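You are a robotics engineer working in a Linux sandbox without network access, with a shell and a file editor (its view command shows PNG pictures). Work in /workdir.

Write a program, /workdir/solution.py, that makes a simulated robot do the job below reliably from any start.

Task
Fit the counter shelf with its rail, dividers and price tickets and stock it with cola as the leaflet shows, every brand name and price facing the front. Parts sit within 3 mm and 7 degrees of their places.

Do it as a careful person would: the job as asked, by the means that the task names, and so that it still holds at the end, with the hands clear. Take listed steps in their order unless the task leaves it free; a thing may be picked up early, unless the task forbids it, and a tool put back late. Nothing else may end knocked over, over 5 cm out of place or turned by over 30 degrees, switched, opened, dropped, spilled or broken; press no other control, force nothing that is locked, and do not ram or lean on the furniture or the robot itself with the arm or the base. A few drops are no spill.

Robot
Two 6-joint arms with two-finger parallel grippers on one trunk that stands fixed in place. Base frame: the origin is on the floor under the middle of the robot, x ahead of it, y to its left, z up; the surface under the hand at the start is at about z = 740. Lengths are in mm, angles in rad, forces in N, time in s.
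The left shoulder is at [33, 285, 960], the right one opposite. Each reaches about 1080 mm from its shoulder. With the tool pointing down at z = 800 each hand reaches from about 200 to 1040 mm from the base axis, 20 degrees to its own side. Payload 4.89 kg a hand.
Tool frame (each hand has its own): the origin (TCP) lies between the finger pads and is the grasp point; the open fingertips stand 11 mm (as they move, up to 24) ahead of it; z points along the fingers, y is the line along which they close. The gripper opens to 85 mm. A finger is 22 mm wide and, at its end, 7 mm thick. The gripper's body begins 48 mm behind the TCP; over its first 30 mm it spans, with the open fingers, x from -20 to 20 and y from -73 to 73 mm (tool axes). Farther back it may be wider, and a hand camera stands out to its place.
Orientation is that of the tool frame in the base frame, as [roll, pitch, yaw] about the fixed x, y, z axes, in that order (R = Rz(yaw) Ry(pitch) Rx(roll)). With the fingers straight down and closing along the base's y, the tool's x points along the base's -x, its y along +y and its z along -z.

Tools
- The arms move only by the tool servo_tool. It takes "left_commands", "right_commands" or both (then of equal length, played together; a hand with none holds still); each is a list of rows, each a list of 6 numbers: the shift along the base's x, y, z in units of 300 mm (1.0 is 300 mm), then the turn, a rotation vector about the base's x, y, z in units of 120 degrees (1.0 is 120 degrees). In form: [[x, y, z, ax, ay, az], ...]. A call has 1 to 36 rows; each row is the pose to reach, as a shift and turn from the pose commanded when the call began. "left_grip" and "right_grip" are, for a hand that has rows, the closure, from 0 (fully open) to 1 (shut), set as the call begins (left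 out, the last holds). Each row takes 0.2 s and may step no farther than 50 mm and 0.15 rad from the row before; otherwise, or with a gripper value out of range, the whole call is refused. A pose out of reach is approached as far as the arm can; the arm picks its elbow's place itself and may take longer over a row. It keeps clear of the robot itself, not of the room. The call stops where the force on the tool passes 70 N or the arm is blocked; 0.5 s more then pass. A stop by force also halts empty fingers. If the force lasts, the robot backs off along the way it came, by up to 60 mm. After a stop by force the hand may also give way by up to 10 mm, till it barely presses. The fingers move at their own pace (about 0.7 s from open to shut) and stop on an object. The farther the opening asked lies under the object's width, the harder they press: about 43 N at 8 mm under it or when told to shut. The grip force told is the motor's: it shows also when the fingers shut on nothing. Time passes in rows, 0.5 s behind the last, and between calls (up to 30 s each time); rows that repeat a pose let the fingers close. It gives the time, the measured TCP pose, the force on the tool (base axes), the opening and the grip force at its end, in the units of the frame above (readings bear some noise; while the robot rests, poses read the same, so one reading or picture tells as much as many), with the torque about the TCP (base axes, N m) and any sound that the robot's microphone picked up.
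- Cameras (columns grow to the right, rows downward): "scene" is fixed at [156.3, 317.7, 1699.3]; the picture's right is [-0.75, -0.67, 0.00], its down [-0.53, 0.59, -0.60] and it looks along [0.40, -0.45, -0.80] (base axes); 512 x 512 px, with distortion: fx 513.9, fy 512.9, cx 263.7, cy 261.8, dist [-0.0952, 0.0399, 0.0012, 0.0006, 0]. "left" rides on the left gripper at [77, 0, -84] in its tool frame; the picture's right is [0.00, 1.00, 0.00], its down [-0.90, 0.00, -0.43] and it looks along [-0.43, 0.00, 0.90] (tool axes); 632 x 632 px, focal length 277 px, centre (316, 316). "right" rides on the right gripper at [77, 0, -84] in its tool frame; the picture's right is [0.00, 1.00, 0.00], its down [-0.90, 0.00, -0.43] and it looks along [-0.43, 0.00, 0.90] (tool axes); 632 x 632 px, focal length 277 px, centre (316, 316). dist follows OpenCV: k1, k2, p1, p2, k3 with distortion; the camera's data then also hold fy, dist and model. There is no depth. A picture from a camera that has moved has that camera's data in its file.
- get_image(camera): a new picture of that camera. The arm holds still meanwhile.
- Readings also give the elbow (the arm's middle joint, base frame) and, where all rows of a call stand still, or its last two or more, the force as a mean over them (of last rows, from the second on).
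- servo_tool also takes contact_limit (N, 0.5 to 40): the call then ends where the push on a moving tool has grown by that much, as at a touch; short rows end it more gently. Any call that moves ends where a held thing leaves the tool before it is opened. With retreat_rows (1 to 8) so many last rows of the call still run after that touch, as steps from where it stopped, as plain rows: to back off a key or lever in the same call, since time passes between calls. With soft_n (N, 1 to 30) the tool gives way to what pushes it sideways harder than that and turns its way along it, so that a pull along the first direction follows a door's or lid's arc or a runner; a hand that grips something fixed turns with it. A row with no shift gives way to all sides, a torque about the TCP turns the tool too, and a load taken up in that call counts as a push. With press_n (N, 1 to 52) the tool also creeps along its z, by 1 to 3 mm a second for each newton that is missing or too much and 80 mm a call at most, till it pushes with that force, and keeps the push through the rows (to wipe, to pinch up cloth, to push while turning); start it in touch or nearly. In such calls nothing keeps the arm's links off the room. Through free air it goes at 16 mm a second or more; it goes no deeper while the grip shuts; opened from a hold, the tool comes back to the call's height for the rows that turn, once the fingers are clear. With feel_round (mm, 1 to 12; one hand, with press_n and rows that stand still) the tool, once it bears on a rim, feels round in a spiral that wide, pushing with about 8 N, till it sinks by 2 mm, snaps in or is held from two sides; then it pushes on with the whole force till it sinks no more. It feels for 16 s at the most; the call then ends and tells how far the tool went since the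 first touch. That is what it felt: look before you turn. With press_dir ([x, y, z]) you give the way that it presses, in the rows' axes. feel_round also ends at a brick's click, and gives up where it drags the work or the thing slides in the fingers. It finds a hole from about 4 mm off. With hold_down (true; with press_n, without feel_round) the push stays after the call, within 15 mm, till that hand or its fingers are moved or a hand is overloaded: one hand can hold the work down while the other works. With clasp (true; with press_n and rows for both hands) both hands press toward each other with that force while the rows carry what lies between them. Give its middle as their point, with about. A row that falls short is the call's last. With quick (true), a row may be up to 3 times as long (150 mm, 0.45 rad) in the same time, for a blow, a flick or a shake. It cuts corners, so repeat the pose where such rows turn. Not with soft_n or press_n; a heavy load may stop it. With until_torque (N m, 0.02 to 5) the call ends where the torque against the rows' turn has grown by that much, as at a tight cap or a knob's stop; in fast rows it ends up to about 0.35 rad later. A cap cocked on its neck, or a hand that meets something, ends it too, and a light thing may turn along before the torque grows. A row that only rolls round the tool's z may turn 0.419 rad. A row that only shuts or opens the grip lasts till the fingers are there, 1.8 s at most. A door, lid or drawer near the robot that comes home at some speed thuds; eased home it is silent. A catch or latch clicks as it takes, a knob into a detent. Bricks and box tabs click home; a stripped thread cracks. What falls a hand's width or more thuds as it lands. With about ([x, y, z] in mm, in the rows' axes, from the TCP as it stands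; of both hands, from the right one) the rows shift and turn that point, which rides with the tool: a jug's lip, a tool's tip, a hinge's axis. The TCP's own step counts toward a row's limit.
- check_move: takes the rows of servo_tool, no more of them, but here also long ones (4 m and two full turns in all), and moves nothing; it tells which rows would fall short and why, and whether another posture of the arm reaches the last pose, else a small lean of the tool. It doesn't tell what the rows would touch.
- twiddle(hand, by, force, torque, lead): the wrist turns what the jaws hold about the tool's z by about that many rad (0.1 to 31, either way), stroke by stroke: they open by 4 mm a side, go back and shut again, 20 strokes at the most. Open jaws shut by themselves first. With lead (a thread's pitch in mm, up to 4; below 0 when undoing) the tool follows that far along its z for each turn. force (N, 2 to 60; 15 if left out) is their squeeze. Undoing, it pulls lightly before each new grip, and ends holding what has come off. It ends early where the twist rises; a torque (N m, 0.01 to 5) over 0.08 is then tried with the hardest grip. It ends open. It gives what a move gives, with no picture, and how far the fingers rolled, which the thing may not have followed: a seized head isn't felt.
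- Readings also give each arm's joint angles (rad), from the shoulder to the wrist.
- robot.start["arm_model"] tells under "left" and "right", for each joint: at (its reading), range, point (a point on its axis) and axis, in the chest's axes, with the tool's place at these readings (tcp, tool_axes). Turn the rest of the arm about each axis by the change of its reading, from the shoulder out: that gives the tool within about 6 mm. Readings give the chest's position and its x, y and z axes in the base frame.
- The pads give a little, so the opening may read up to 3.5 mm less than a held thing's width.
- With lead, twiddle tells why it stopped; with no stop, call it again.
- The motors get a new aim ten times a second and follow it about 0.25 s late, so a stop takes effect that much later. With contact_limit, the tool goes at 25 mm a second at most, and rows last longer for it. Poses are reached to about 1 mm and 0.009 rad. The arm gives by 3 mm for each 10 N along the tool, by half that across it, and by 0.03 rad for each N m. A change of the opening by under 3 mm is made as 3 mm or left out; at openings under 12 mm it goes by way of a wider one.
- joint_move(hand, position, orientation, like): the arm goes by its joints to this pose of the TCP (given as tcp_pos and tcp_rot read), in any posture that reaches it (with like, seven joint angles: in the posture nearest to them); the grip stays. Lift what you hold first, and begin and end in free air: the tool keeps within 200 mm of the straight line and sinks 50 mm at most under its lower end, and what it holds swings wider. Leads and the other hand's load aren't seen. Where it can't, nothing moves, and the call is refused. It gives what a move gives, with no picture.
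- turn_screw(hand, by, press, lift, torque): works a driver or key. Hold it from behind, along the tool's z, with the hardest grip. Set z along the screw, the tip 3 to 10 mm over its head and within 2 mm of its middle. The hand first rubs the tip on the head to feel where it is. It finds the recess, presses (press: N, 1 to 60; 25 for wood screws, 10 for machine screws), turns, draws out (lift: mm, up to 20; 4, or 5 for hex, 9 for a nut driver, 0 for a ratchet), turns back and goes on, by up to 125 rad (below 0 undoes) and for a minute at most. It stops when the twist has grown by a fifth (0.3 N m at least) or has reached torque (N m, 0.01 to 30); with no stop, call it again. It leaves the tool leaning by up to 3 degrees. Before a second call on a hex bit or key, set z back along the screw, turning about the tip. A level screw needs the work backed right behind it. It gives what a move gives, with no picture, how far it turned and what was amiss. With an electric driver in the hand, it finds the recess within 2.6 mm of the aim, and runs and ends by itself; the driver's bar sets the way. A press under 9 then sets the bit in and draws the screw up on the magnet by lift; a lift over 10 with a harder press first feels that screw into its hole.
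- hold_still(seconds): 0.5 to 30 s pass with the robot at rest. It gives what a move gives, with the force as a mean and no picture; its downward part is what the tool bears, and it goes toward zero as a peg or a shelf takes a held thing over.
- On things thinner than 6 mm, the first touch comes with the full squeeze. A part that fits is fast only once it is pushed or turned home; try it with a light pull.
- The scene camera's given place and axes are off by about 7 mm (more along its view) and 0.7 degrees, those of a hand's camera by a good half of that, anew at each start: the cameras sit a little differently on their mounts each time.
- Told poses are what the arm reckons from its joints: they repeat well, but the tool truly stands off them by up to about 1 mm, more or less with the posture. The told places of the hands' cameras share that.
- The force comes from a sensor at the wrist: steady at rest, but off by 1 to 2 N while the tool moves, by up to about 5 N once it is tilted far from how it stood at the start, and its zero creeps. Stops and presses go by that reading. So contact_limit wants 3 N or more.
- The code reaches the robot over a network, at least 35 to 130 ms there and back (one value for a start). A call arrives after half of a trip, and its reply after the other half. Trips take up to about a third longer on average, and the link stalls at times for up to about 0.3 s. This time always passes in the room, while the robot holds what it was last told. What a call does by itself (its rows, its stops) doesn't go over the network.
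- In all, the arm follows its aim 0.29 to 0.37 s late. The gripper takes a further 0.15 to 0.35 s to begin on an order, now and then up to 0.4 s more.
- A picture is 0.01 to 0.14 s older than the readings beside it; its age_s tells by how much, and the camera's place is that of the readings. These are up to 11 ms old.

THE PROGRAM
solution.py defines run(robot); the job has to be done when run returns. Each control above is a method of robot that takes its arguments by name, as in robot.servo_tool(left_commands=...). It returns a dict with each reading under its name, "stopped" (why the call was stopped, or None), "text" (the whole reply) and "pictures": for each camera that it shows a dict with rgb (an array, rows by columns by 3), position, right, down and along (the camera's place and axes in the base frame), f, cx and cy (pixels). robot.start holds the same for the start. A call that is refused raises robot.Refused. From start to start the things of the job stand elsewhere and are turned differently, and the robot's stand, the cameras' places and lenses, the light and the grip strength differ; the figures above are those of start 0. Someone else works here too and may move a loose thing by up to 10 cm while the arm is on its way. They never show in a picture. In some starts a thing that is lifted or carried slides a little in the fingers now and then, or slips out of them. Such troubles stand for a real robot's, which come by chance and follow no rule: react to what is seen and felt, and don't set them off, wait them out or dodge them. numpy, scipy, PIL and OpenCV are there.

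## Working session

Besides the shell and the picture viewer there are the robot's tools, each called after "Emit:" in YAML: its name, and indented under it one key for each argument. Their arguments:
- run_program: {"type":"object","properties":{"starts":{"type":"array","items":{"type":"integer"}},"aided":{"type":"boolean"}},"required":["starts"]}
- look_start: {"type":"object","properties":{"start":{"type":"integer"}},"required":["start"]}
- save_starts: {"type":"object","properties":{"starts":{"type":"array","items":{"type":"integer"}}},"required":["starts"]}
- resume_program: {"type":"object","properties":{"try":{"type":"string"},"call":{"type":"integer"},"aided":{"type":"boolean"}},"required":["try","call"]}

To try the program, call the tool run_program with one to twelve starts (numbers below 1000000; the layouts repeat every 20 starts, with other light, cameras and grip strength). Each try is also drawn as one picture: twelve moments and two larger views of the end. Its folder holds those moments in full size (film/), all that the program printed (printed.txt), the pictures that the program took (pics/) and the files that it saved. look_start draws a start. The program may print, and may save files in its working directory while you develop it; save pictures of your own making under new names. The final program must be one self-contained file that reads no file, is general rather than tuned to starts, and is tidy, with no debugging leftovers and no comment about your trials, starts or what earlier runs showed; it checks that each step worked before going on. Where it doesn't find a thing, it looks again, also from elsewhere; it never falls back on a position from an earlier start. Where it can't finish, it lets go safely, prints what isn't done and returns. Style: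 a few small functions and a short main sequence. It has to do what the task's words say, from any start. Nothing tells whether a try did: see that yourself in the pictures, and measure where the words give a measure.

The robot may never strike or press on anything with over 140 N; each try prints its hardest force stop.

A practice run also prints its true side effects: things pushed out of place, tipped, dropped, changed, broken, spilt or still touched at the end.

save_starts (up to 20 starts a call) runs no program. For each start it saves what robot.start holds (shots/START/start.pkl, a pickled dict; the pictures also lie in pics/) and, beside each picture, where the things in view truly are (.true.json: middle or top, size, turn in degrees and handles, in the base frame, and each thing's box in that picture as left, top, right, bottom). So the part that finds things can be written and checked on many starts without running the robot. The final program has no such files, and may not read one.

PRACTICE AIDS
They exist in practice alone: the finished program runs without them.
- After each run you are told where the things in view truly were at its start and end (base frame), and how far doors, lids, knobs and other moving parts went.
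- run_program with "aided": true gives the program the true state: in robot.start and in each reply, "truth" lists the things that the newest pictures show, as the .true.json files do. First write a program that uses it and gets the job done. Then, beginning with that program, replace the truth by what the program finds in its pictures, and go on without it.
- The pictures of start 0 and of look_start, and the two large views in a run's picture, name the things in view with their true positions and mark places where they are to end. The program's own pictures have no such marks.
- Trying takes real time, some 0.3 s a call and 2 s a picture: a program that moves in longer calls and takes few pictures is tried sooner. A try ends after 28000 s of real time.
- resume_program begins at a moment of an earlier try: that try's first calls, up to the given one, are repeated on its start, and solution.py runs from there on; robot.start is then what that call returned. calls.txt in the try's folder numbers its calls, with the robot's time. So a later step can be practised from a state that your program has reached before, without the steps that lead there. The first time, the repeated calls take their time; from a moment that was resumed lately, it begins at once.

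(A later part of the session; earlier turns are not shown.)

```bash
cd /workdir; cat dev/p3_vision.py
```

```text
# ---------------------------------------------------------------- seeing
# A tint is log(red / green) + j log(blue / green); a hue is its angle, span and least strength.

TABLE_TINT = 0.26 - 0.32j
HUES = {RED: (-6, 22, 0.5), YELLOW: (-78, 14, 0.7), GREEN: (-120, 25, 0.35), BLUE: (125, 26, 0.25), PURPLE: (58, 38, 0.22)}

# The ways in which a fit may move a thing: the error expected along and about three axes.
RESTING, SHIFTED, PINCHED, LOOSE = np.array([(10, 10, 0, 0, 0, 5), (10, 10, 10, 0, 0, 0), (10, 10, 10, 0, 5, 0), (10, 10, 10, 5, 5, 5)])


def hidden(eye, points, things):
    """Which points lie behind one of the things."""
    behind = np.zeros(len(points), bool)
    for thing in things:
        start = apply(inv(thing.pose), eye[None])
        rays = (apply(inv(thing.pose), points) - start)[:, None] + 1e-9
        a, b = (thing.shape.low - 1.5 - start) / rays, (thing.shape.high + 1.5 - start) / rays
        enter, leave = np.minimum(a, b).max(-1), np.maximum(a, b).min(-1)
        behind |= ((0 < enter) & (enter < leave) & (enter < 1)).any(-1)
    return behind


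def facing(eye, poses, points, normals):
    """The cosines at which a model's surface points are seen."""
    return dot(unit(apply(inv(poses), eye[None]) - points), normals)


class View:
    """A hand camera's picture, sorted into colours, with the place it was taken from."""

    def __init__(self, picture, arm, robot_parts):
        axes = np.array([picture[name] for name in ("right", "down", "along")]).T
        self.arm, self.told = arm, frame(picture["position"], turn_of(axes))
        self.focal, self.centre = picture["f"], np.array([picture["cx"], picture["cy"]]) - 0.5
        self.rgb = cv2.GaussianBlur(picture["rgb"].astype(np.float32), (0, 0), 0.7)
        self.robot_parts = robot_parts
        cells = np.stack(np.meshgrid(*[np.arange(2, n, 4) for n in self.rgb.shape[1::-1]]), -1)
        free = ~hidden(self.eye, self.rays(cells.reshape(-1, 2), 1000), robot_parts[:1]).reshape(cells.shape[:2])
        free = np.pad(free[1:-1, 1:-1], 1).repeat(4, 0).repeat(4, 1)
        self.colours = (self.sort_colours(free) * free).astype(np.uint8)

    def sort_colours(self, free):
        """A bit for each colour that a pixel has. A camera's first picture of the table top sets its balance."""
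        log = np.log(self.rgb + 8)
        tint, light = log[..., 0] - log[..., 1] + 1j * (log[..., 2] - log[..., 1]), log.mean(-1)
        if self.arm.balance is None:
            rays = self.rays(np.argwhere(free)[:, ::-1], 1) - self.eye
            free = free.copy()
            free[free] = within((self.eye + rays * (TABLE - self.eye[2]) / rays[:, 2:])[:, :2], (480, -500), (1000, 500))
            table = free & (abs(tint - (0.21 - 0.21j)) < 0.18)
            self.arm.balance = np.median(tint[table].real) + 1j * np.median(tint[table].imag), np.median(light[table])
        tint, light = tint - self.arm.balance[0] + TABLE_TINT, light - self.arm.balance[1]
        masks = {colour: (abs(np.angle(tint * np.exp(-1j * np.radians(hue)), deg=True)) < span) & (abs(tint) > strength)
                 for colour, (hue, span, strength) in HUES.items()}
        masks[PALE] = (abs(tint) < 0.27) & (light > -0.5)
        masks[DARK] = (light < -0.5) & ~masks[PURPLE]
        return ANY + sum(colour * mask for colour, mask in masks.items())

    @property
    def eye(self):
        return origin(self.told @ self.arm.mount)

    def rays(self, pixels, depth):
        return apply(self.told @ self.arm.mount, np.c_[(pixels - self.centre) / self.focal, np.ones(len(pixels))] * depth)

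    def project(self, points, nudge=np.eye(4)):
        camera = self.told @ self.arm.mount @ nudge
        seen = (points - origin(camera)) @ camera[:3, :3]
        return seen[..., :2] / np.maximum(seen[..., 2:], 1) * self.focal + self.centre

    def shows(self, colours, pixels):
        """Whether pixels have the colours, and whether they show more than the camera's own hand."""
        cell = np.rint(pixels).astype(int)
        bits = self.colours[cell[..., 1].clip(0, len(self.rgb) - 1), cell[..., 0].clip(0, self.rgb.shape[1] - 1)]
        return (bits & colours) > 0, bits > 0

    def sees(self, points, others):
        return self.shows(ANY, self.project(points))[0] & ~hidden(self.eye, points, self.robot_parts[1:] + others)


def count_marks(shape, poses, views, others=None):
    """For each pose, how many surface points show their colour, and how many should."""
    marks, points = shape.marks, apply(poses, shape.marks.point)
    right = due = 0
    for view in views:
        value, seen = view.shows(marks.colour, view.project(points))
        seen &= facing(view.eye, poses, marks.point, marks.normal) > 0.25
        if others is not None:
            seen &= view.sees(points, others)
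        right, due = right + (value & seen).sum(-1), due + seen.sum(-1)
    return right, due


def match(shape, poses, views, others=None):
    right, due = count_marks(shape, poses, views, others)
    return right / (due + 10)


def find_edges(view, colours, pixels, outward, reach):
    """How far out, in pixels, each colour really ends; NaN where it has no edge within reach."""
    offsets = np.arange(-reach - 2, reach + 2.1, 0.5)
    lines = (pixels[:, None] + outward[:, None] * offsets[:, None]).astype(np.float32)
    profile, inside = cv2.remap(view.rgb, lines, None, cv2.INTER_LINEAR), view.shows(colours[:, None], lines)[0]
    slope = length(profile[:, 2:] - profile[:, :-2])
    before, here, after = slope[:, 2:-4], slope[:, 3:-3], slope[:, 4:-2]
    score = np.sqrt(here) * inside[:, :-8] * (1 - 0.7 * inside[:, 8:]) * ((here >= before) & (here > after) & (here > 5))
    best = (score * np.exp(-0.5 * (offsets[4:-4] / reach) ** 2)).argmax(1)
    score, before, here, after = (a[np.arange(len(best)), best] for a in (score, before, here, after))
    return np.where(score > 0, offsets[4 + best] + 0.25 * (after - before) / (2 * here - before - after + 1e-9), np.nan)


def trace(shape, pose, view, others, reach, nudge):
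    """The outline points that a view should show, the pixels where they are, and the outward directions."""
    own, beyond = (facing(view.eye, pose, shape.edges.point, n) for n in (shape.edges.normal, shape.edges.beyond))
    edges = select(shape.edges, (own > shape.edges.limit) & (beyond <= shape.edges.limit))
    edges = select(edges, view.sees(apply(pose, edges.point), others))
    pixels, onward = (view.project(apply(pose, p), nudge) for p in (edges.point, edges.point + edges.along))
    outward = unit(onward - pixels)[:, ::-1] * [-1, 1]
    if len(pixels):
        pixels = pixels + outward * find_edges(view, edges.colour, pixels, outward, reach)[:, None]
    return edges.point, pixels, outward


def fit(shape, pose, views, others, freedom, axes=np.eye(4), reach=8, arms=()):
    """Moves a shape till its outline lies on the pictures' edges; gives the pose and the share that does.

    freedom is given in the axes of the pose axes. The camera mounts of arms are solved for as well.
    """
    pivot = frame(origin(pose - axes)) @ axes
    scale = np.r_[freedom, [4, 4, 4, 0.4, 0.4, 0.4] * len(arms)]
    guess = np.zeros(len(scale))

    def unpack(values):
        moved, *nudges = frame(*(values * scale).reshape(-1, 2, 3).swapaxes(0, 1))
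        return pivot @ moved @ inv(pivot) @ pose, [nudges[arms.index(v.arm)] if arms else np.eye(4) for v in views]

    def misses(values):
        moved, nudges = unpack(values)
        return np.concatenate([dot(view.project(apply(moved, points), nudge) - pixels, outward)
                               for view, nudge, (points, pixels, outward) in zip(views, nudges, traces)])

    for reach in (reach, reach, max(3, reach // 2), 3, 2):
        moved, nudges = unpack(guess)
        traces = [trace(shape, moved, view, others, reach, nudge) for view, nudge in zip(views, nudges)]
        base, miss = guess, misses(guess)
        slopes = np.nan_to_num([(misses(guess + step) - miss) / 0.01 for step in 0.01 * np.eye(len(scale))])
        miss = np.nan_to_num(miss)
        for _ in range(6):
            weighted = slopes / (1 + ((miss + (guess - base) @ slopes) * 4 / reach) ** 2) / 2
            guess = np.linalg.solve(weighted @ slopes.T + np.eye(len(scale)), weighted @ (base @ slopes - miss))
    support = (abs(misses(guess)) < 1).sum() / (len(miss) + 10)
    moved, nudges = unpack(guess)
    for arm, nudge in {view.arm: nudge for view, nudge in zip(views, nudges)}.items():
        arm.mount = arm.mount @ nudge
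    return moved @ spin(-turn_of(inv(pose) @ moved)[2] * shape.round), support


def climb(shape, poses, views, tilting):
    """Jiggles rough poses into ones whose colours match better."""
    wobble = np.r_[1, 1, tilting, np.array([tilting, tilting, 1]) * 70 / shape.half.max()]
    for size in np.geomspace(14, 1.5, 10 + 8 * tilting):
        steps = RANDOM.normal(size=(len(poses), 16, 6)) * wobble * size * RANDOM.integers(2, size=(len(poses), 16, 6))
        steps[:, 0] = 0
        tries = frame(origin(poses)[:, None] + steps[..., :3], steps[..., 3:]) @ frame(-origin(poses))[:, None] @ poses[:, None]
        poses = tries[np.arange(len(tries)), match(shape, tries, views).argmax(1)]
    return poses


def best_apart(shape, poses, views, most):
    """The best matching poses that lie well apart."""
    kept, rest = [], poses[np.argsort(-match(shape, poses, views))]
    while len(rest) and len(kept) < most:
        kept.append(rest[0])
        rest = rest[length(origin(rest) - origin(rest[0])) > 12 + 0.4 * shape.half.min()]
    return np.array(kept)


def within(points, low, high):
    return ((points > low) & (points < high)).all(-1)


def inside(points, things, margin):
    """Which points lie in one of the things."""
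    return np.any([within(apply(inv(t.pose), points)[:, None], t.shape.low - margin, t.shape.high + margin).any(-1) for t in things]
                  + [np.zeros(len(points))], 0)


def colour_spots(colour, heights, views, others, area):
    """For each height, a point over the area that has the colour from most sides and is in no known thing; or NaN."""
    spots = np.full((len(heights), 3), np.nan)
    for view in RANDOM.choice(views, 3 * len(views)):
        rays = view.rays(np.argwhere(view.colours & colour)[:, ::-1], 1) - view.eye
        rays = rays[rays[:, 2] < -0.1] / rays[rays[:, 2] < -0.1, 2:]
        rays = rays[within((view.eye + rays * (heights.min() - view.eye[2]))[:, :2], *area)]
        rows = np.flatnonzero(np.isnan(spots[:, 0]) & (RANDOM.random(len(spots)) < 0.3))
        if len(rays):
            points = view.eye + RANDOM.choice(rays, len(rows)) * (heights[rows, None] - view.eye[2])
            value, seen = np.sum([other.shows(colour, other.project(points)) for other in views], 0)
            good = (value > np.maximum(1, 0.3 * seen)) & ~inside(points, others, 3)
            spots[rows[good]] = points[good]
    return spots


def search(shape, poses, views, others, area, tilting=False):
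    """Shifts poses sideways onto the shape's colour; gives those that match best."""
    colour = shape.edges.colour[0]
    marks = apply(poses, RANDOM.choice(shape.marks.point[shape.marks.colour == colour], (len(poses), 1)))[:, 0]
    shifts = colour_spots(colour, marks[:, 2], views, others, area) - marks
    found = ~np.isnan(shifts[:, 0])
    if not found.any():
        return []
    poses = best_apart(shape, frame(shifts[found]) @ poses[found], views, 40)
    return list(best_apart(shape, climb(shape, poses, views, tilting), views, 12))


def read_artwork(artwork, pose, views, others):
    """The log odds for each of the turns that it brings the thing's front onto the print."""
    odds, points = np.zeros(len(artwork.turns)), apply(pose, artwork.points)
    for view in views:
        cosine = facing(view.eye, pose, artwork.points, artwork.normals)
        seen = cosine > 0.2
        seen[seen] = view.sees(points[seen], others)
        if seen.sum() > 200:
            red = cv2.remap(view.rgb, view.project(points[None, seen]).astype(np.float32), None, cv2.INTER_LINEAR)[0, :, 0]
            shading = np.linalg.qr(np.c_[cosine[seen] ** 0, cosine[seen]])[0]
            rows = np.vstack([red, artwork.patterns[:, seen]])
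            rows = unit(rows - rows @ shading @ shading.T)
            detail = cosine[seen].sum() * (200 / max(200, length(view.eye - origin(pose)))) ** 2
            odds -= detail / 20 * (np.log(1 - (rows[1:] @ rows[0]).clip(0, 0.95) ** 2) + 0.2 * length(rows[1:]))
    return odds
```

```bash
cd /workdir; cat dev/p4_arm.py
```

```text
# ---------------------------------------------------------------- moving

Posture = namedtuple("Posture", "balls roll reached")
LINK_RADII = [(42, 54), (45, 54), (45, 54), (44, 44, 44, 44, 48, 68), (62, 70), (55, 55, 55, 55, 60, 75)]


class Arm:
    def __init__(self, robot, name):
        self.robot, self.name, self.side = robot, name, 1 if name == "left" else -1
        self.base = np.add(robot.start["chest position"], robot.start["arm_model"][name]["point"][0])
        self.rest = frame((470, 450 * self.side, 1130)) @ DOWN
        self.mount, self.balance = np.eye(4), None
        self.held = self.grasp = None
        self.tried = np.zeros((0, 3))
        self.note(robot.start)
        self.aim = self.pose

    def note(self, reply):
        position, angles, self.opening, force = (reply[f"{self.name}_{key}"] for key in ("tcp_pos", "tcp_rot", "grip_width", "contact_force"))
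        self.pose, self.force = frame(position, Rotation.from_euler("xyz", angles).as_rotvec(degrees=True)), np.array(force)
        if self.held:
            self.held.pose = self.pose @ inv(self.grasp.pose)

    def posture(self, poses):
        """For tool poses: balls along the arm's links, the wrist's roll, and whether the arm gets there."""
        x, y, z = (poses[..., :3, k] for k in range(3))
        wrist = origin(poses) - 242 * z
        out = wrist - self.base
        radius = length(out[..., :2]).clip(135)
        heading = np.arctan2(out[..., 1], out[..., 0]) + self.side * np.arcsin(134 / radius)
        across = np.stack([-np.sin(heading), np.cos(heading), 0 * heading], -1)
        ahead = unit(np.cross(z, across))
        span = out - 100 * ahead + 134 * self.side * across
        stretch = length(span)[..., None].clip(40, 817)
        along = (425 ** 2 - 392 ** 2 + stretch ** 2) / (2 * stretch)
        elbow = self.base + along * unit(span) + np.sqrt(425 ** 2 - along ** 2) * np.cross(unit(span), across)
        inward = -134 * self.side * across
        joints = [wrist + 100 * z, wrist, wrist - 100 * ahead, self.base + span, elbow, elbow + inward, self.base + inward]
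        balls = [np.concatenate([a + (b - a) * (k + 1) / len(radii), 0 * stretch + radius], -1)
                 for a, b, radii in zip(joints, joints[1:], LINK_RADII) for k, radius in enumerate(radii)]
        balls, roll = np.stack(balls, -2), np.degrees(np.arctan2(dot(y, ahead), -dot(x, ahead)))
        hand_to_upper_arm = length(balls[..., -6:, :3] - (origin(poses) - 70 * z)[..., None, :]).min(-1)
        reached = ((190 < stretch[..., 0]) & (stretch[..., 0] < 808) & (radius > 230) & (hand_to_upper_arm > 190)
                   & (abs(roll) < 168) & (abs(dot(z, across)) < 0.9) & (z[..., 2] < -0.4))
        return Posture(balls, roll, reached)

    def balls(self, poses, opening):
        hand = np.tile(gripper(round(opening)).balls, poses.shape[:-2] + (1, 1))
        hand[..., :3] = apply(poses, hand[..., :3])
        return np.concatenate([hand, self.posture(poses).balls], -2)

    def parts(self):
        """The hand and the arm as things that block the view."""
        centres, radii = np.hsplit(self.posture(self.pose).balls, [3])
        return [Thing(gripper(round(self.opening)), self.pose), Thing(Bulk(centres - radii, centres + radii, None), np.eye(4))]

    def line(self, start, end, step):
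        """Poses on the straight way to end, with the wrist rolling the way round that it can."""
        roll = self.posture(end).roll - self.posture(start).roll
        swing = turn_of(inv(start) @ end @ spin(-roll))
        count = int(max(length(origin(end - start)), 4 * (abs(roll) + length(swing))) / step) + 1
        share = np.linspace(0, 1, count + 1)[1:]
        return frame(np.outer(share, origin(end - start))) @ start @ spin(share, swing) @ spin(share * roll)

    def servo(self, poses, **options):
        """Runs through poses; tells whether a touch ended the move."""
        rows = np.c_[origin(poses - self.aim) / 300, turn_of(poses @ inv(self.aim)) / 120]
        reply = self.robot.servo_tool(**{f"{self.name}_commands": rows.tolist()}, **options)
        self.note(reply)
        off, turned = length(origin(self.pose - poses[-1])), length(turn_of(inv(self.pose) @ poses[-1]))
        self.aim = poses[-1] if turned < 1 else self.pose
        if reply["stopped"] or off > 1.5:
            self.aim = frame(origin(self.pose - self.aim)) @ self.aim
        if self.held and self.opening < self.grasp.width - 0.6 * min(self.grasp.squeeze, self.grasp.width):
            thing, self.held = self.held, None
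            thing.score = 0
            raise Trouble(f"the {thing.kind.name} slipped out")
        if reply["stopped"] and "contact_limit" in options:
            return True
        if reply["stopped"] or off > 6 or turned > 3:
            raise Blocked(f"the {self.name} arm did not get there ({reply['stopped'] or 'out of reach'})")
        return False

    def move(self, end, step=30, **options):
        poses = self.line(self.aim, end, step)
        return any(self.servo(poses[k:k + 20], **options) for k in range(0, len(poses), 20))

    def follow(self, way):
        """Goes from corner to corner; where it is blocked, it returns to the last one."""
        for start, end in zip([self.aim] + way, way):
            try:
                if not np.allclose(start, end, atol=0.01):
                    self.move(end)
            except Blocked:
                self.move(start)
                raise

    def line_up(self, pose):
        """Takes out the arm's own error till the held thing's foot is where it would be at a pose."""
        foot = frame(-self.held.shape.half[2] * UP)
        for attempt in range(4):
            miss, twist = origin((pose - self.held.pose) @ foot), turn_of(pose @ inv(self.held.pose))
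            if length(miss) < 0.7 and (length(twist) < 0.3 or attempt):
                return
            self.move((frame(miss) if attempt else pose @ inv(self.held.pose)) @ self.aim)

    def stay(self, **options):
        self.servo(np.array([self.aim] * 3), **options)

    def open(self, opening):
        self.held = None
        self.stay(**{f"{self.name}_grip": float(np.clip(1 - opening / 85.3, 0, 1))})

    def close(self, thing, grasp):
        self.open(grasp.width - grasp.squeeze)
        if not -min(5, 0.4 * grasp.width) < self.opening - grasp.width < 4:
            raise Trouble(f"the fingers missed the {thing.kind.name}")
        self.held, self.grasp = thing, grasp

    def creep(self, end, limit=6):
        """Goes on gently till the tool is at end or stays blocked; gives the distance left."""
        for _ in range(3):
            if not self.move(end, 3, contact_limit=limit) or length(origin(end - self.pose)) < 5:
                break
        return length(origin(end - self.pose))

    def feel(self, direction):
        """Steps sideways by the millimetre till the held thing meets a wall."""
        self.stay()
        before = self.force
        for _ in range(9):
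            self.servo(np.array([frame(direction) @ self.aim] * 3))
            if (before - self.force) @ direction > 2:
                return
        raise Trouble(f"the {self.held.kind.name} met no wall")


def backed(tool, distance=70):
    return tool @ frame(-distance * UP)


def raised(pose, height):
    return frame(max(0, height - pose[2, 3]) * UP) @ pose


class Room:
    """What an arm has to keep clear of: things, the table, the walls round it, and maybe the other arm."""

    def __init__(self, arm, things, area, other=None):
        self.arm, self.area = arm, area
        self.tree = cKDTree(np.concatenate([np.zeros((1, 3))] + [apply(t.pose, t.shape.skin) for t in things]), balanced_tree=False)
        self.other = other.balls(other.pose, other.opening) if other else np.zeros((1, 4))

    def gaps(self, points, radii=0):
        near = self.tree.query(points, distance_upper_bound=100)[0]
        return (np.minimum(near, points[..., 2] - TABLE) - radii).min(-1)

    def allows(self, poses, opening, margin, load=None):
        if not self.arm.posture(poses).reached.all():
            return False
        balls = self.arm.balls(poses, opening)
        centres, radii = balls[..., :3], balls[..., 3]
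        apart = (cdist(centres.reshape(-1, 3), self.other[:, :3]) - self.other[:, 3]).min(1).reshape(radii.shape) - radii
        walls = (self.area[1] + 120 - centres[..., :2]).min(-1) - radii
        return ((np.minimum(apart, walls).min(-1) > 2 * margin).all() and (self.gaps(centres, radii * 1.05) > margin).all()
                and (load is None or (self.gaps(apply(poses, load)) > margin).all()))

    def allows_grip(self, tool, grasp, margin):
        """Whether the open hand can come in to a tool pose and close there."""
        way_in = np.array([backed(tool, distance) for distance in range(0, 71, 10)])
        return self.allows(way_in[:1], grasp.width, 0) and self.allows(way_in, grasp.width + grasp.spare, margin)

    def way(self, start, end, opening, load=None):
        """Corner poses of a free way: up, across, perhaps round something, and down. None if there is none."""
        lowest = max(start[2, 3], end[2, 3]) if load is not None else 1020
        middle = self.arm.line(start, end, 12)

        @lru_cache(None)
        def clear_of(height, leaving):
            """The corner over the start or the end, if the way to it is free."""
            pose = start if leaving else end
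            corner = raised(pose, height)
            if not self.arm.posture(corner).reached:
                corner = frame(25 * leaving * UP) @ pose
            return corner if self.allows(self.arm.line(pose, corner, 12), opening, -1) else None

        for rise, aside in WAYS if load is not None else WAYS + [(-50, (0, 0)), (-100, (0, 0))]:
            high = lowest + rise
            via = [raised(frame((*aside, 0)) @ middle[len(middle) // 2], high)]
            starts = [[clear_of(high, True), *via * any(aside)]]
            if load is not None and high > start[2, 3] + 60:
                starts.insert(0, [clear_of(start[2, 3] + 25, True), *via])
            for corners in starts:
                corners += [clear_of(high, False), end]
                if all(corner is not None for corner in corners) and self.allows_corners(corners, opening, load):
                    return corners
        return None

    def allows_corners(self, corners, opening, load):
        """Whether a way is free, by a margin that grows away from its ends."""
        poses = np.concatenate([self.arm.line(a, b, 12) for a, b in zip(corners, corners[1:])])
        margin = (0.3 * cdist(origin(poses), origin(np.array([corners[0], corners[-1]]))).min(1)).clip(3, 18)
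        return all(self.allows(poses[k::4], opening, margin[k::4], load) for k in range(min(4, len(poses))))


WAYS = sorted(product((0, 25, 50, 80, 120), [(0, 0), *((r * np.cos(a), r * np.sin(a)) for r in (80, 170) for a in np.arange(8) * np.pi / 4)]),
              key=lambda way: way[0] + 0.3 * length(way[1]))
```

```bash
cd /workdir; cat dev/p5_job.py
```

```text
# ---------------------------------------------------------------- the job

Move = namedtuple("Move", "arm thing grasp goal")
STEPS, TRIES = 48, 9  # in all, and for one place
REACH = np.array([(200, -750), (1150, 650)])  # where the shelf is looked for
WORK_SPACE = np.array([(-270, -700), (490, 700)])  # round the shelf: where things are looked for and the arms stay
CAMERA = np.array([[77.0, 0, -84]])


def misfit(thing, goal):
    """How far a thing is from a goal pose, as a share of what is allowed."""
    gaps = inv(goal @ thing.kind.symmetries) @ thing.pose
    return max(length(origin(gaps[0])) / 3, length(turn_of(gaps)).min() / 7, not thing.front_known)


class Counter:
    """What is known of the table and the things on it."""

    def __init__(self, robot):
        self.robot, self.arms = robot, [Arm(robot, "left"), Arm(robot, "right")]
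        self.area, self.field = REACH, None
        self.shelf, self.rack, self.leaflet, self.things = None, None, None, []
        self.passed = set()

    def other(self, arm):
        return self.arms[arm is self.arms[0]]

    def holder(self, thing):
        return next((arm for arm in self.arms if arm.held is thing), None)

    def besides(self, *skipped):
        return [t for t in [self.shelf, self.rack, self.leaflet, *self.things] if t and t.score > FAINT and t not in skipped]

    def on_shelf(self, thing):
        return (abs(origin(inv(self.shelf.pose) @ thing.pose)) < SHELF.half)[:2].all()

    def move_shelf(self, pose):
        """Takes note of the shelf's pose; what is in it goes along."""
        if not self.shelf:
            self.shelf, self.area = Thing(SHELF, pose), origin(pose)[:2] + WORK_SPACE
        for thing in self.things:
            if self.on_shelf(thing) and not self.holder(thing):
                thing.pose = pose @ inv(self.shelf.pose) @ thing.pose
        self.shelf.pose = pose

    def missing(self, kind):
        return sum(place.kind is kind for place in PLACES) - sum(thing.kind is kind for thing in self.things)

    def goal(self, place):
        return self.shelf.pose @ frame(place.position)

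    def open_places(self):
        """The places still to fill, in the leaflet's order. What is newly put in has to fit with room to spare."""
        self.passed = {place for place in PLACES for thing in self.things if thing.kind is place.kind and thing.score > FAINT
                       and not self.holder(thing) and misfit(thing, self.goal(place)) < (1 if place in self.passed else 0.7)}
        return [place for place in PLACES if place not in self.passed]

    def room(self, arm, skipped=None, alone=False):
        return Room(arm, self.besides(skipped, arm.held), self.area, None if alone else self.other(arm))

    def go(self, arm, end):
        """Takes a hand to a pose by a free way; tells whether there was one."""
        load = apply(inv(arm.grasp.pose), arm.held.kind.load) if arm.held else None
        room = self.room(arm)
        way = room.allows(end[None], arm.opening, 3) and room.way(arm.aim, end, arm.opening, load)
        arm.follow(way or [])
        return bool(way)

    def park(self, arm):
        for _ in range(4):
            if length(origin(arm.aim - arm.rest)) < 5 or self.go(arm, arm.rest):
                return
            arm.move(backed(arm.aim, 25), contact_limit=10)
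        raise Trouble(f"the {arm.name} arm has no way back")

    def look(self, arm):
        picture = self.robot.get_image(camera=arm.name)["pictures"][arm.name]
        return View(picture, arm, arm.parts()[:1] + self.other(arm).parts())


# ---------------------------------------------------------------- finding the things

def tour(counter, poses_for):
    """Pictures by each free hand from those of its poses that it gets to; a loaded hand stays where it is."""
    views = []
    for arm in counter.arms:
        if arm.held:
            views.append(counter.look(arm))
        else:
            views += [counter.look(arm) for pose in poses_for(arm.side) if counter.go(arm, pose)]
            counter.park(arm)
    return views


def over_table(side):
    return frame(np.array([(430, 330 * side, 1150), (560, 90 * side, 1150), (720, 340 * side, 1150)]) + RANDOM.uniform(-15, 15, 3)) @ DOWN


def elsewhere(side):
    spots = np.array([(520, 500 * side, 1080), (800, 450 * side, 1080), (760, 180 * side, 1130), (480, 60 * side, 1060)])
    return frame(spots + RANDOM.uniform(-50, 50, spots.shape)) @ spin(RANDOM.uniform(-90, 90, len(spots))) @ DOWN


def over_shelf(shelf, side):
    return shelf.pose @ np.array([frame((-215, 60 * side, 260), (0, -20, 0)), frame((-60, 0, 280)),
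                                  frame((-20, 50 * side, 280), (0, 0, 90)), frame((-20, 50 * side, 280), (0, 0, -90))]) @ DOWN


def find_shelf(counter, views):
    """Finds the shelf and looks at it from close by. Till the things are known, this sets the cameras right too."""
    if not counter.things:
        counter.shelf, counter.area = None, REACH
        for arm in counter.arms:
            arm.mount = np.eye(4)
    if not (counter.shelf and fit(SHELF, counter.shelf.pose, views, counter.things, RESTING)[1] > 0.45):
        poses = search(SHELF, frame(TABLE * UP) @ spin(RANDOM.uniform(-20, 20, 3000)), views, [], counter.area)
        near = [counter.shelf.pose] if counter.shelf else []
        pose, support = best(fit(SHELF, pose, views, counter.things, RESTING, reach=12) for pose in near + poses)
        if support < 0.3:
            raise Trouble("the shelf is not in view")
        counter.move_shelf(pose)
    views += tour(counter, lambda side: over_shelf(counter.shelf, side))
    for reach in (12, 4):
        pose, support = fit(SHELF, counter.shelf.pose, views, counter.things, RESTING, reach=reach, arms=[] if counter.things else counter.arms)
        counter.move_shelf(pose)
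    if support < (0.4 if counter.things else 0.5):
        raise Trouble("the shelf is not where it seemed")


def survey(counter):
    """Looks the table over and finds every thing on it; for what is missing it looks from elsewhere too."""
    views = tour(counter, over_table)
    find_shelf(counter, views)
    doubtful = [thing for thing in counter.things if not confirmed(counter, thing, views)]
    counter.things = [thing for thing in counter.things if thing not in doubtful]
    for attempt in range(3):
        for kind in KINDS:
            find_missing(counter, kind, views, [thing for thing in doubtful if thing.kind is kind])
        find_leaflet(counter, views)
        if counter.leaflet and len(counter.things) == len(PLACES) or attempt == 2:
            break
        views += tour(counter, elsewhere)
    if counter.field is None:
        counter.field = np.percentile([origin(t.pose)[:2] for t in [counter.shelf, *counter.things]], [0, 100], axis=0)


def confirmed(counter, thing, views):
    """Whether a thing is held, hidden by others, or plainly about where it was."""
    if thing.score < FAINT or counter.holder(thing):
        return bool(counter.holder(thing))
    return count_marks(thing.shape, thing.pose, views, counter.besides(thing))[1] < 60 or measure(counter, thing, views) > CLEAR


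def find_leaflet(counter, views):
    """The leaflet stands behind the shelf; it is pale up to its border and not beyond."""
    if counter.leaflet and fit(LEAFLET, counter.leaflet.pose, views, counter.things, 0 * RESTING)[1] > 0.5:
        return
    poses = counter.shelf.pose @ frame(RANDOM.uniform((130, -300, 0), (430, 300, 0), (5000, 3))) @ spin(RANDOM.uniform(-15, 15, 5000))
    contrast = match(LEAFLET, poses, views) - match(ROUND_LEAFLET, poses, views)
    pose, support = best(fit(LEAFLET, pose, views, counter.things, RESTING, reach=12) for pose in poses[np.argsort(-contrast)[:8]])
    if support > 0.45:
        counter.leaflet = Thing(LEAFLET, pose)


def rack_under(rail):
    """The rail stands in the rack's hindmost slot."""
    return Thing(RACK, max(rail.pose @ FLIPS[:2], key=lambda p: p[0, 0]) @ frame((-36, 0, TABLE - rail.pose[2, 3])))


def judge(counter, thing, pose, views, freedom, axes=np.eye(4)):
    """Fits a thing from a rough pose; gives the pose and how well it agrees with the pictures."""
    others = counter.besides(thing)
    pose, support = fit(thing.shape, pose, views, others, freedom, axes)
    return pose, support * match(thing.shape, pose, views, others)


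def best(fits):
    return max(fits, key=lambda pose_and_score: pose_and_score[1], default=(None, 0))


def apart(thing, pose, other):
    """How far a thing's corners lie apart in two poses."""
    return length(apply(pose - other, thing.shape.corners)).max()


def measure(counter, thing, views):
    """Measures a thing near its last pose, by the plainest fit that explains the pictures; gives its score."""
    arm = counter.holder(thing)
    if arm:
        plain, free = (judge(counter, thing, thing.pose, views, freedom, arm.pose) for freedom in (SHIFTED, PINCHED))
    else:
        free = best(judge(counter, thing, pose, views, LOOSE) for pose in (thing.pose, *climb(thing.shape, thing.pose[None], views, True)))
        plain = best(judge(counter, thing, thing.shape.settled(pose), views, RESTING) for pose in (thing.pose, free[0]))
    agreed = plain[1] > (0.85 if arm else 0.6) * free[1] or not arm and plain[1] > FAINT and apart(thing, plain[0], free[0]) < 3
    pose, score = plain if agreed else free
    thing.score = 1.0 if arm else score
    if score > FAINT:
        thing.pose = pose
        if thing.kind.artwork:
            read_front(counter, thing, views)
    return score


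def read_front(counter, thing, views):
    """Turns a thing's pose so that its front is where the print shows."""
    artwork = thing.kind.artwork
    either_end = thing.kind is COLA_CAN and not thing.front_known and (fallen(thing) or counter.holder(thing))
    flips = FLIPS[:3:2] if either_end else FLIPS[:1]
    odds = np.concatenate([read_artwork(artwork, thing.pose @ flip, views, counter.besides(thing)) for flip in flips])
    turns = (flips[:, None] @ artwork.turns).reshape(-1, 4, 4)
    turn = turns[odds.argmax()]
    lead = odds.max() - odds[length(turn_of(inv(turn) @ turns)) > 20].max()
    if lead > 5 or not thing.front_known:
        thing.pose, thing.front_known = thing.pose @ turn, lead > 5
    return lead


def overlaps(thing, others):
    core = apply(thing.pose, thing.kind.load * (1 - np.minimum(1, 8 / thing.shape.half)))
    return inside(core, others, 1).mean() > 0.15


def find_missing(counter, kind, views, doubtful):
    """Searches for the things of a kind that are not known: standing ones first, then fallen ones, then faint ones."""
    in_rack = counter.rack and not kind.shape.round
    first_area = origin(counter.rack.pose)[:2] + [(-120, -230), (120, 230)] if in_rack else counter.area
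    for tilts, levels, area in (([0], [0 if kind.shape.round else 8], first_area), ([0, 90, 90], LEVELS, counter.area),
                                (range(0, 180), LEVELS, counter.area)):
        if not counter.missing(kind):
            return
        poses = spin(RANDOM.uniform(0, 360, 4000)) @ spin(RANDOM.choice(tilts, 4000), X if kind is DIVIDER else Y)
        tilting = len(tilts) > 3
        poses = search(kind.shape, kind.shape.grounded(poses, RANDOM.choice(levels, 4000)), views, counter.besides(), area, tilting)
        fits = [judge(counter, Thing(kind.shape, pose), pose, views, LOOSE if tilting else RESTING) for pose in poses]
        for pose, score in sorted(fits, key=lambda f: -f[1]):
            thing = Thing(kind.shape, pose, kind)
            if score > 0.8 * FAINT and fits_in(counter, thing):
                if measure(counter, thing, views) > CLEAR:
                    adopt(counter, thing)
                else:
                    doubtful.append(thing)
    for thing in sorted(doubtful, key=lambda t: -t.score - 0.03 * t.front_known):
        if thing.score > FAINT:
            adopt(counter, thing)


def fits_in(counter, thing):
    """Whether a thing is wanted, lies on the table, and is not one of the known ones."""
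    return counter.missing(thing.kind) and not overlaps(thing, counter.things) and -4 < thing.shape.height(thing.pose) < 105


def adopt(counter, thing):
    if fits_in(counter, thing):
        counter.things.append(thing)
        if thing.kind is RAIL and not counter.rack:
            counter.rack = rack_under(thing)


def viewpoints(counter, arm, thing, front):
    """Hand poses from which a thing shows well, the best first; front is the side that matters most."""
    bearing, tilt, distance = np.array(list(product(range(0, 360, 15), (30, 15), (210, 280)))).T
    poses = frame(origin(thing.pose)) @ spin(bearing) @ spin(-tilt, Y) @ DOWN @ frame(np.c_[0.5 * distance - 20, 0 * tilt, -distance])
    poses = poses[arm.posture(poses).reached]
    marks, others = thing.shape.marks, counter.besides(thing) + counter.other(arm).parts()

    def worth(pose):
        eye = apply(pose, CAMERA)[0]
        shown = facing(eye, thing.pose, marks.point, marks.normal).clip(0) * ~hidden(eye, apply(thing.pose, marks.point), others)
        sight = eye - origin(thing.pose)
        return shown.sum() * (2 + unit(sight) @ front) / np.sqrt(length(sight))

    return sorted(poses, key=worth, reverse=True)


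def watch(counter, arm, thing, front=-X):
    """A picture of a thing by a free hand, from the best place that it gets to."""
    if arm.opening < 80:
        arm.open(85)
    room = counter.room(arm)
    for pose in islice((p for p in viewpoints(counter, arm, thing, front) if room.allows(p[None], 85, 20)), 6):
        if counter.go(arm, pose):
            return [counter.look(arm)]
    return []


def examine(counter, thing):
    """Looks at a thing from several sides."""
    arm = counter.arms[int(thing.pose[1, 3] < 0)]
    counter.park(counter.other(arm))
    views = [view for side in spin([180, 60, -60])[:, :3, 0] for view in watch(counter, arm, thing, 1.9 * side)]
    if views and measure(counter, thing, views) < FAINT:
        raise Trouble(f"the {thing.kind.name} has moved")


def locate_shelf(counter, views):
    """Measures the shelf anew and gives its shift since the last time."""
    before = counter.shelf.pose
    pose, support = fit(SHELF, before, views, counter.things, 0.3 * RESTING)
    if support < 0.4:
        raise Trouble("the shelf has moved")
    counter.move_shelf(pose)
    return pose @ inv(before)


def notice_changes(counter, view):
    """Raises Trouble if a picture shows that a thing on the table has gone from its spot."""
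    for thing in counter.things:
        if not counter.holder(thing) and not counter.on_shelf(thing):
            right, due = count_marks(thing.shape, thing.pose, [view], counter.besides(thing))
            if due > 50 and right < 0.3 * due:
                raise Trouble(f"a {thing.kind.name} has moved")


# ---------------------------------------------------------------- choosing a move

def over(goal, lift):
    """Where a thing waits to be measured before it goes down to a goal."""
    return frame((-12, 0, lift)) @ goal


def options_for(counter, arm, thing, goals):
    """The moves at which an arm reaches a thing and a goal for it, with their costs; tried ones cost more."""
    grasps = Grasps(*(np.array([column]) for column in arm.grasp)) if arm.held else thing.kind.grasps
    picks, puts = thing.pose @ grasps.pose, goals[:, None] @ grasps.pose
    start, end = arm.posture(picks), arm.posture(puts)
    lever = length((grasps.pinch @ thing.pose[:3, :3].T)[:, :2]) * thing.shape.round
    cost = (grasps.cost + tilt_of(picks, -1) + tilt_of(puts, -1) + 10 * abs(puts[..., 0, 1]) * thing.shape.round + 4 * puts[..., 0, 0]
            + 0.02 * (abs(start.roll) + abs(end.roll) + length(origin(picks) - arm.base))
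            + 0.03 * length(origin(backed(puts, 240)) - arm.base) + RANDOM.uniform(0, 2, puts.shape[:2]) - 200 * bool(arm.held))
    cost += 6 * sum((length(apply(tools, CAMERA) - arm.tried) < 40).sum(-1) for tools in (picks, puts))
    return [(cost[g, k], k, Move(arm, thing, select(grasps, k), goals[g])) for g, k in np.argwhere(start.reached & end.reached & (lever < 65))]


def plan(counter, thing, goals, lift, arms):
    """The plainest move by which one of the arms gets a thing to one of the goals, or None."""
    rooms = {arm: counter.room(arm, thing, alone=True) for arm in arms}
    beside = {arm: counter.room(arm, thing, alone=not counter.other(arm).held) for arm in arms}
    margin, failures = 3 if thing.shape.round else 0, {}
    for _, number, move in sorted((o for arm in arms for o in options_for(counter, arm, thing, goals)), key=lambda o: o[0]):
        arm, _, grasp, goal = move
        tool, load = thing.pose @ grasp.pose, apply(inv(grasp.pose), thing.kind.load)
        if (arm, number) not in failures:
            failures[arm, number] = 0 if arm.held or beside[arm].allows_grip(tool, grasp, margin) else np.inf
        if failures[arm, number] < 3 and rooms[arm].allows_grip(goal @ grasp.pose, grasp, margin):
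            if rooms[arm].way(tool, over(goal, lift) @ grasp.pose, grasp.width, load):
                arm.tried = np.r_[arm.tried, apply(tool, CAMERA), apply(goal @ grasp.pose, CAMERA)]
                return move
            failures[arm, number] += 1
            if sum(count for count in failures.values() if count < np.inf) > 12:
                break
    return None


def free_spots(counter, thing, posed):
    """Poses for a thing, tilted like posed, on bare parts of the table within easy reach."""
    (near, right), (_, left) = counter.field
    grid = np.array(list(product(np.arange(near + 40, near + 400, 30), np.arange(right, left + 1, 30), [TABLE + 15])))
    gaps = counter.room(counter.arms[0], thing).tree.query(grid)[0].clip(0, 140)
    spots = grid[np.argsort(0.2 * length(grid - origin(thing.pose)) - gaps)[:12]]
    poses = frame(spots)[:, None] @ spin(np.arange(0, 360, 30)) @ frame(-origin(posed)) @ posed
    return thing.shape.grounded(poses.reshape(-1, 4, 4), 0)


def resting_poses(thing, holder):
    """How a thing may be put down to be gripped anew: upright, or else the way it is, but never on its head."""
    poses = [np.eye(4)] * bool(thing.kind.artwork) + [thing.shape.settled(thing.pose)]
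    if thing.shape.round and tilt_of(poses[1]) > 100:
        return poses[:1] + [spin(90, Y) @ spin(roll) for roll in range(0, 360, 30) if holder]
    return poses


def hand_over_poses(thing):
    """Poses in the air in which one hand can hold a long plate by its edges and the other by its faces."""
    lengthwise = spin(90 * (thing.kind is RAIL))
    return (frame((560, 0, 1040), [(45, 0, 0), (-45, 0, 0)])[:, None] @ lengthwise @ FLIPS).reshape(-1, 4, 4)


def candidates(counter, place):
    """The things that may go to a place: first those that are held or astray, then all, the nearest first."""
    held = [arm.held for arm in counter.arms if arm.held]
    things = [t for t in counter.things if t.kind is place.kind and not any(misfit(t, counter.goal(p)) < 1 for p in counter.passed)]
    things.sort(key=lambda t: length(origin(t.pose - counter.goal(place))))
    return [held] if held else [[t for t in things if counter.on_shelf(t) or fallen(t)], things]


def fallen(thing):
    return tilt_of(thing.pose @ thing.kind.symmetries).min() > 10


# ---------------------------------------------------------------- making a move

def take(counter, move):
    """Grips a thing on the table or in the other hand, checking on the way in that it is still there."""
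    arm, thing, grasp, _ = move
    giver = counter.holder(thing)
    if not giver:
        counter.park(counter.other(arm))
    arm.open(grasp.width + grasp.spare)
    if not counter.go(arm, backed(thing.pose @ grasp.pose)):
        raise Trouble(f"there is no way to the {thing.kind.name}")
    view = counter.look(arm)
    notice_changes(counter, view)
    pose, support = fit(thing.shape, thing.pose, [view], counter.besides(thing), 0.3 * RESTING, reach=12)
    if support < 0.25:
        raise Trouble(f"the {thing.kind.name} has moved")
    thing.pose = pose
    arm.move(backed(pose @ grasp.pose, 45))
    if arm.creep(pose @ grasp.pose) > 3:
        raise Trouble(f"the fingers met something at the {thing.kind.name}")
    arm.close(thing, grasp)
    if giver:
        release(giver)
        counter.park(giver)


def release(arm):
    arm.open(arm.grasp.width + arm.grasp.spare)
    arm.move(backed(arm.aim), 20)


def carry(counter, move, lift):
    """Brings a thing over its goal and measures how it sits in the hand; gives the pictures."""
    arm, thing, _, goal = move
    if not arm.held:
        take(counter, move)
    if not counter.go(arm, over(goal, lift) @ arm.grasp.pose):
        raise Trouble(f"there is no way for the {thing.kind.name}")
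    views = watch(counter, counter.other(arm), thing) + [counter.look(arm)]
    if measure(counter, thing, views) < FAINT:
        raise Trouble(f"the {thing.kind.name} does not show in the hand")
    arm.grasp = arm.grasp._replace(pose=inv(thing.pose) @ arm.pose)
    return views


def slide_in(arm, goal, wall, lean, height):
    """Starts a plate between two walls: it feels for one, levels out there and backs off a little."""
    half = arm.held.shape.half
    axis, corner = np.cross(wall, UP), half @ abs(wall) * wall - half[2] * UP
    entry = frame(height * UP - 3 * wall + origin(goal), -lean * axis) @ frame(-origin(goal)) @ goal
    arm.move(entry @ arm.grasp.pose, 5)
    arm.line_up(entry)
    arm.feel(wall)
    corner = corner + origin(arm.held.pose)
    arm.move(frame(corner - 1.5 * wall, lean * axis) @ frame(-corner) @ arm.aim, 2)


def lower(arm, goal):
    """Brings the held thing to just over a goal."""
    near = frame(16 * UP) @ goal
    arm.move(raised(goal @ arm.grasp.pose, arm.aim[2, 3]), 15)
    if arm.creep(near @ arm.grasp.pose) < 3:
        arm.line_up(near)


def set_down(counter, arm, goal):
    """Sets the held thing down gently, lets go, and gives pictures of it."""
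    thing, helper = arm.held, counter.other(arm)
    if arm.creep(frame((goal[2, 3] - thing.pose[2, 3] - 3) * UP) @ arm.aim) > 6:
        arm.move(frame(30 * UP) @ arm.aim, 10)
        raise Trouble(f"the {thing.kind.name} does not go down")
    release(arm)
    thing.pose = goal
    views = [counter.look(helper), counter.look(arm)]
    counter.park(helper)
    return views


def check(counter, thing, views, goal, allowed):
    if measure(counter, thing, views) < FAINT or misfit(thing, goal) > allowed:
        raise Trouble(f"the {thing.kind.name} is not where it was put")


def sits_well(counter, move, lift):
    """Whether a carried thing sits in the hand about as planned; if not, the other hand makes room."""
    arm, thing, _, goal = move
    well = length(turn_of(inv(goal) @ thing.pose)) < 10 and length(origin(thing.pose - over(goal, lift))) < 12
    if not well:
        counter.park(counter.other(arm))
    return well


def put_in(counter, move):
    arm, thing, _, goal = move
    views = carry(counter, move, thing.kind.lift)
    goal = locate_shelf(counter, views) @ goal
    if sits_well(counter, move._replace(goal=goal), thing.kind.lift):
        if thing.kind is RAIL:
            slide_in(arm, goal, counter.shelf.pose[:3, 1], 2.5, 41.5)
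        elif thing.kind is DIVIDER:
            slide_in(arm, goal, counter.shelf.pose[:3, 0], 0, 54)
        else:
            lower(arm, goal)
        views = set_down(counter, arm, goal)
        check(counter, thing, views, locate_shelf(counter, views) @ goal, 0.7)


def put_aside(counter, move):
    carry(counter, move, 25)
    if sits_well(counter, move, 25):
        lower(move.arm, move.goal)
        check(counter, move.thing, set_down(counter, move.arm, move.goal), move.goal, 3)


def drags(counter, thing):
    """Level shifts that take a thing to where it lies free without ramming anything, the shortest first."""
    points, others = apply(thing.pose, thing.kind.load), counter.besides(thing)
    room, touching, shifts = counter.room(counter.arms[0], thing), inside(points, others, -1).mean(), []
    for direction in (counter.shelf.pose @ spin(np.arange(0, 360, 3)))[:, :3, 0]:
        for distance in range(10, 400, 10):
            moved = points + distance * direction
            if inside(moved, others, -1).mean() > touching + 0.02 or not within(moved[:, :2], *counter.area + [[25], [-25]]).all():
                break
            if distance > 30 and room.tree.query(moved)[0].min() > 22:
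                shifts.append(distance * direction)
                break
    return sorted(shifts, key=length)


def drag(counter, thing):
    """Slides a fallen plate out of a tight spot under the shut fingertips; tells whether there was a way."""
    face = np.eye(3)[thing.shape.half.argmin()]
    if abs(thing.pose[2, :3] @ face) < 0.85:
        return False
    for shift, arm, turn in product(drags(counter, thing)[:8], counter.arms, (0, 90, -90, 45, -45)):
        lead = 0.4 * thing.shape.half * (1 - face) * (unit(shift) @ thing.pose[:3, :3])
        tool = frame(apply(thing.pose, lead[None])[0] + (fingertip(0) + 6) * UP, turn * UP) @ DOWN
        way = np.r_[arm.line(backed(tool), tool, 12), arm.line(tool, frame(shift) @ tool, 12)]
        if counter.room(arm, thing, alone=True).allows(way, 0, 0):
            counter.park(counter.other(arm))
            arm.open(0)
            if counter.go(arm, backed(tool)):
                arm.creep(backed(tool, -8), 4)
                arm.servo(arm.line(arm.aim, frame(shift) @ arm.aim, 12), press_n=6)
                arm.move(backed(arm.aim))
                thing.pose = frame(shift) @ thing.pose
                examine(counter, thing)
                return True
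    return False


def regrip(counter, thing):
    """Brings a thing to where it can be gripped anew; tells whether there was such a move."""
    holder = counter.holder(thing)
    arms = [holder] if holder else counter.arms
    move = not thing.kind.artwork and plan(counter, thing, hand_over_poses(thing), 0, arms)
    if move and (not holder or apart(thing, thing.pose, over(move.goal, 0)) > 30):
        carry(counter, move, 0)
        return True
    for posed in resting_poses(thing, holder):
        move = plan(counter, thing, free_spots(counter, thing, posed), 25, arms)
        if move:
            put_aside(counter, move)
            return True
    return not holder and not thing.shape.round and drag(counter, thing)


def advance(counter, place):
    """Brings a thing to a place, or at least a step nearer to that."""
    for things in candidates(counter, place):
        for thing in things:
            if not counter.holder(thing) and (fallen(thing) or not thing.front_known):
                examine(counter, thing)
            move = plan(counter, thing, counter.goal(place) @ thing.kind.symmetries, thing.kind.lift, counter.arms)
            if move:
                return put_in(counter, move)
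        if any(regrip(counter, thing) for thing in things):
            return None
    raise Trouble(f"no {place.kind.name} is where it can be gripped")


def withdraw(counter):
    """Takes the empty hands away from the things."""
    for arm in sorted(counter.arms, key=lambda arm: arm.opening < 80):
        if not arm.held:
            if arm.opening < 80:
                arm.open(min(85, arm.opening + 20))
                arm.move(backed(arm.aim, 30), 15, contact_limit=10)
            counter.park(arm)
            arm.open(85)


def give_up(counter):
    """Lowers what is still held till it rests, and clears the hands."""
    for arm in counter.arms:
        with suppress(Trouble):
            if arm.held and not (arm.held.kind.artwork and regrip(counter, arm.held) and not arm.held):
                arm.creep(frame(-arm.held.shape.height(arm.held.pose) * UP) @ arm.aim)
                release(arm)
    with suppress(Trouble):
        withdraw(counter)


def next_place(counter, tries):
    """The first open place that is still worth a try and takes what the hands hold, or None."""
    held = [arm.held.kind for arm in counter.arms if arm.held]
    return next((place for place in counter.open_places() if tries[place] < TRIES and held in ([], [place.kind])), None)


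def run(robot):
    counter, tries, must_look = Counter(robot), dict.fromkeys(PLACES, 0), True
    for _ in range(STEPS):
        try:
            if must_look:
                withdraw(counter)
                survey(counter)
            place = next_place(counter, tries)
            if place:
                tries[place] += 1
                advance(counter, place)
            elif must_look:
                break
            must_look = not place
        except (Trouble, robot.Refused) as trouble:
            print(f"Looking again: {trouble}.")
            must_look = True
    give_up(counter)
    undone = [f"{place.kind.name} at {place.position[:2]}" for place in counter.open_places()]
    print("Not done: " + ", ".join(undone) if undone else "The shelf is fitted and stocked.")
```

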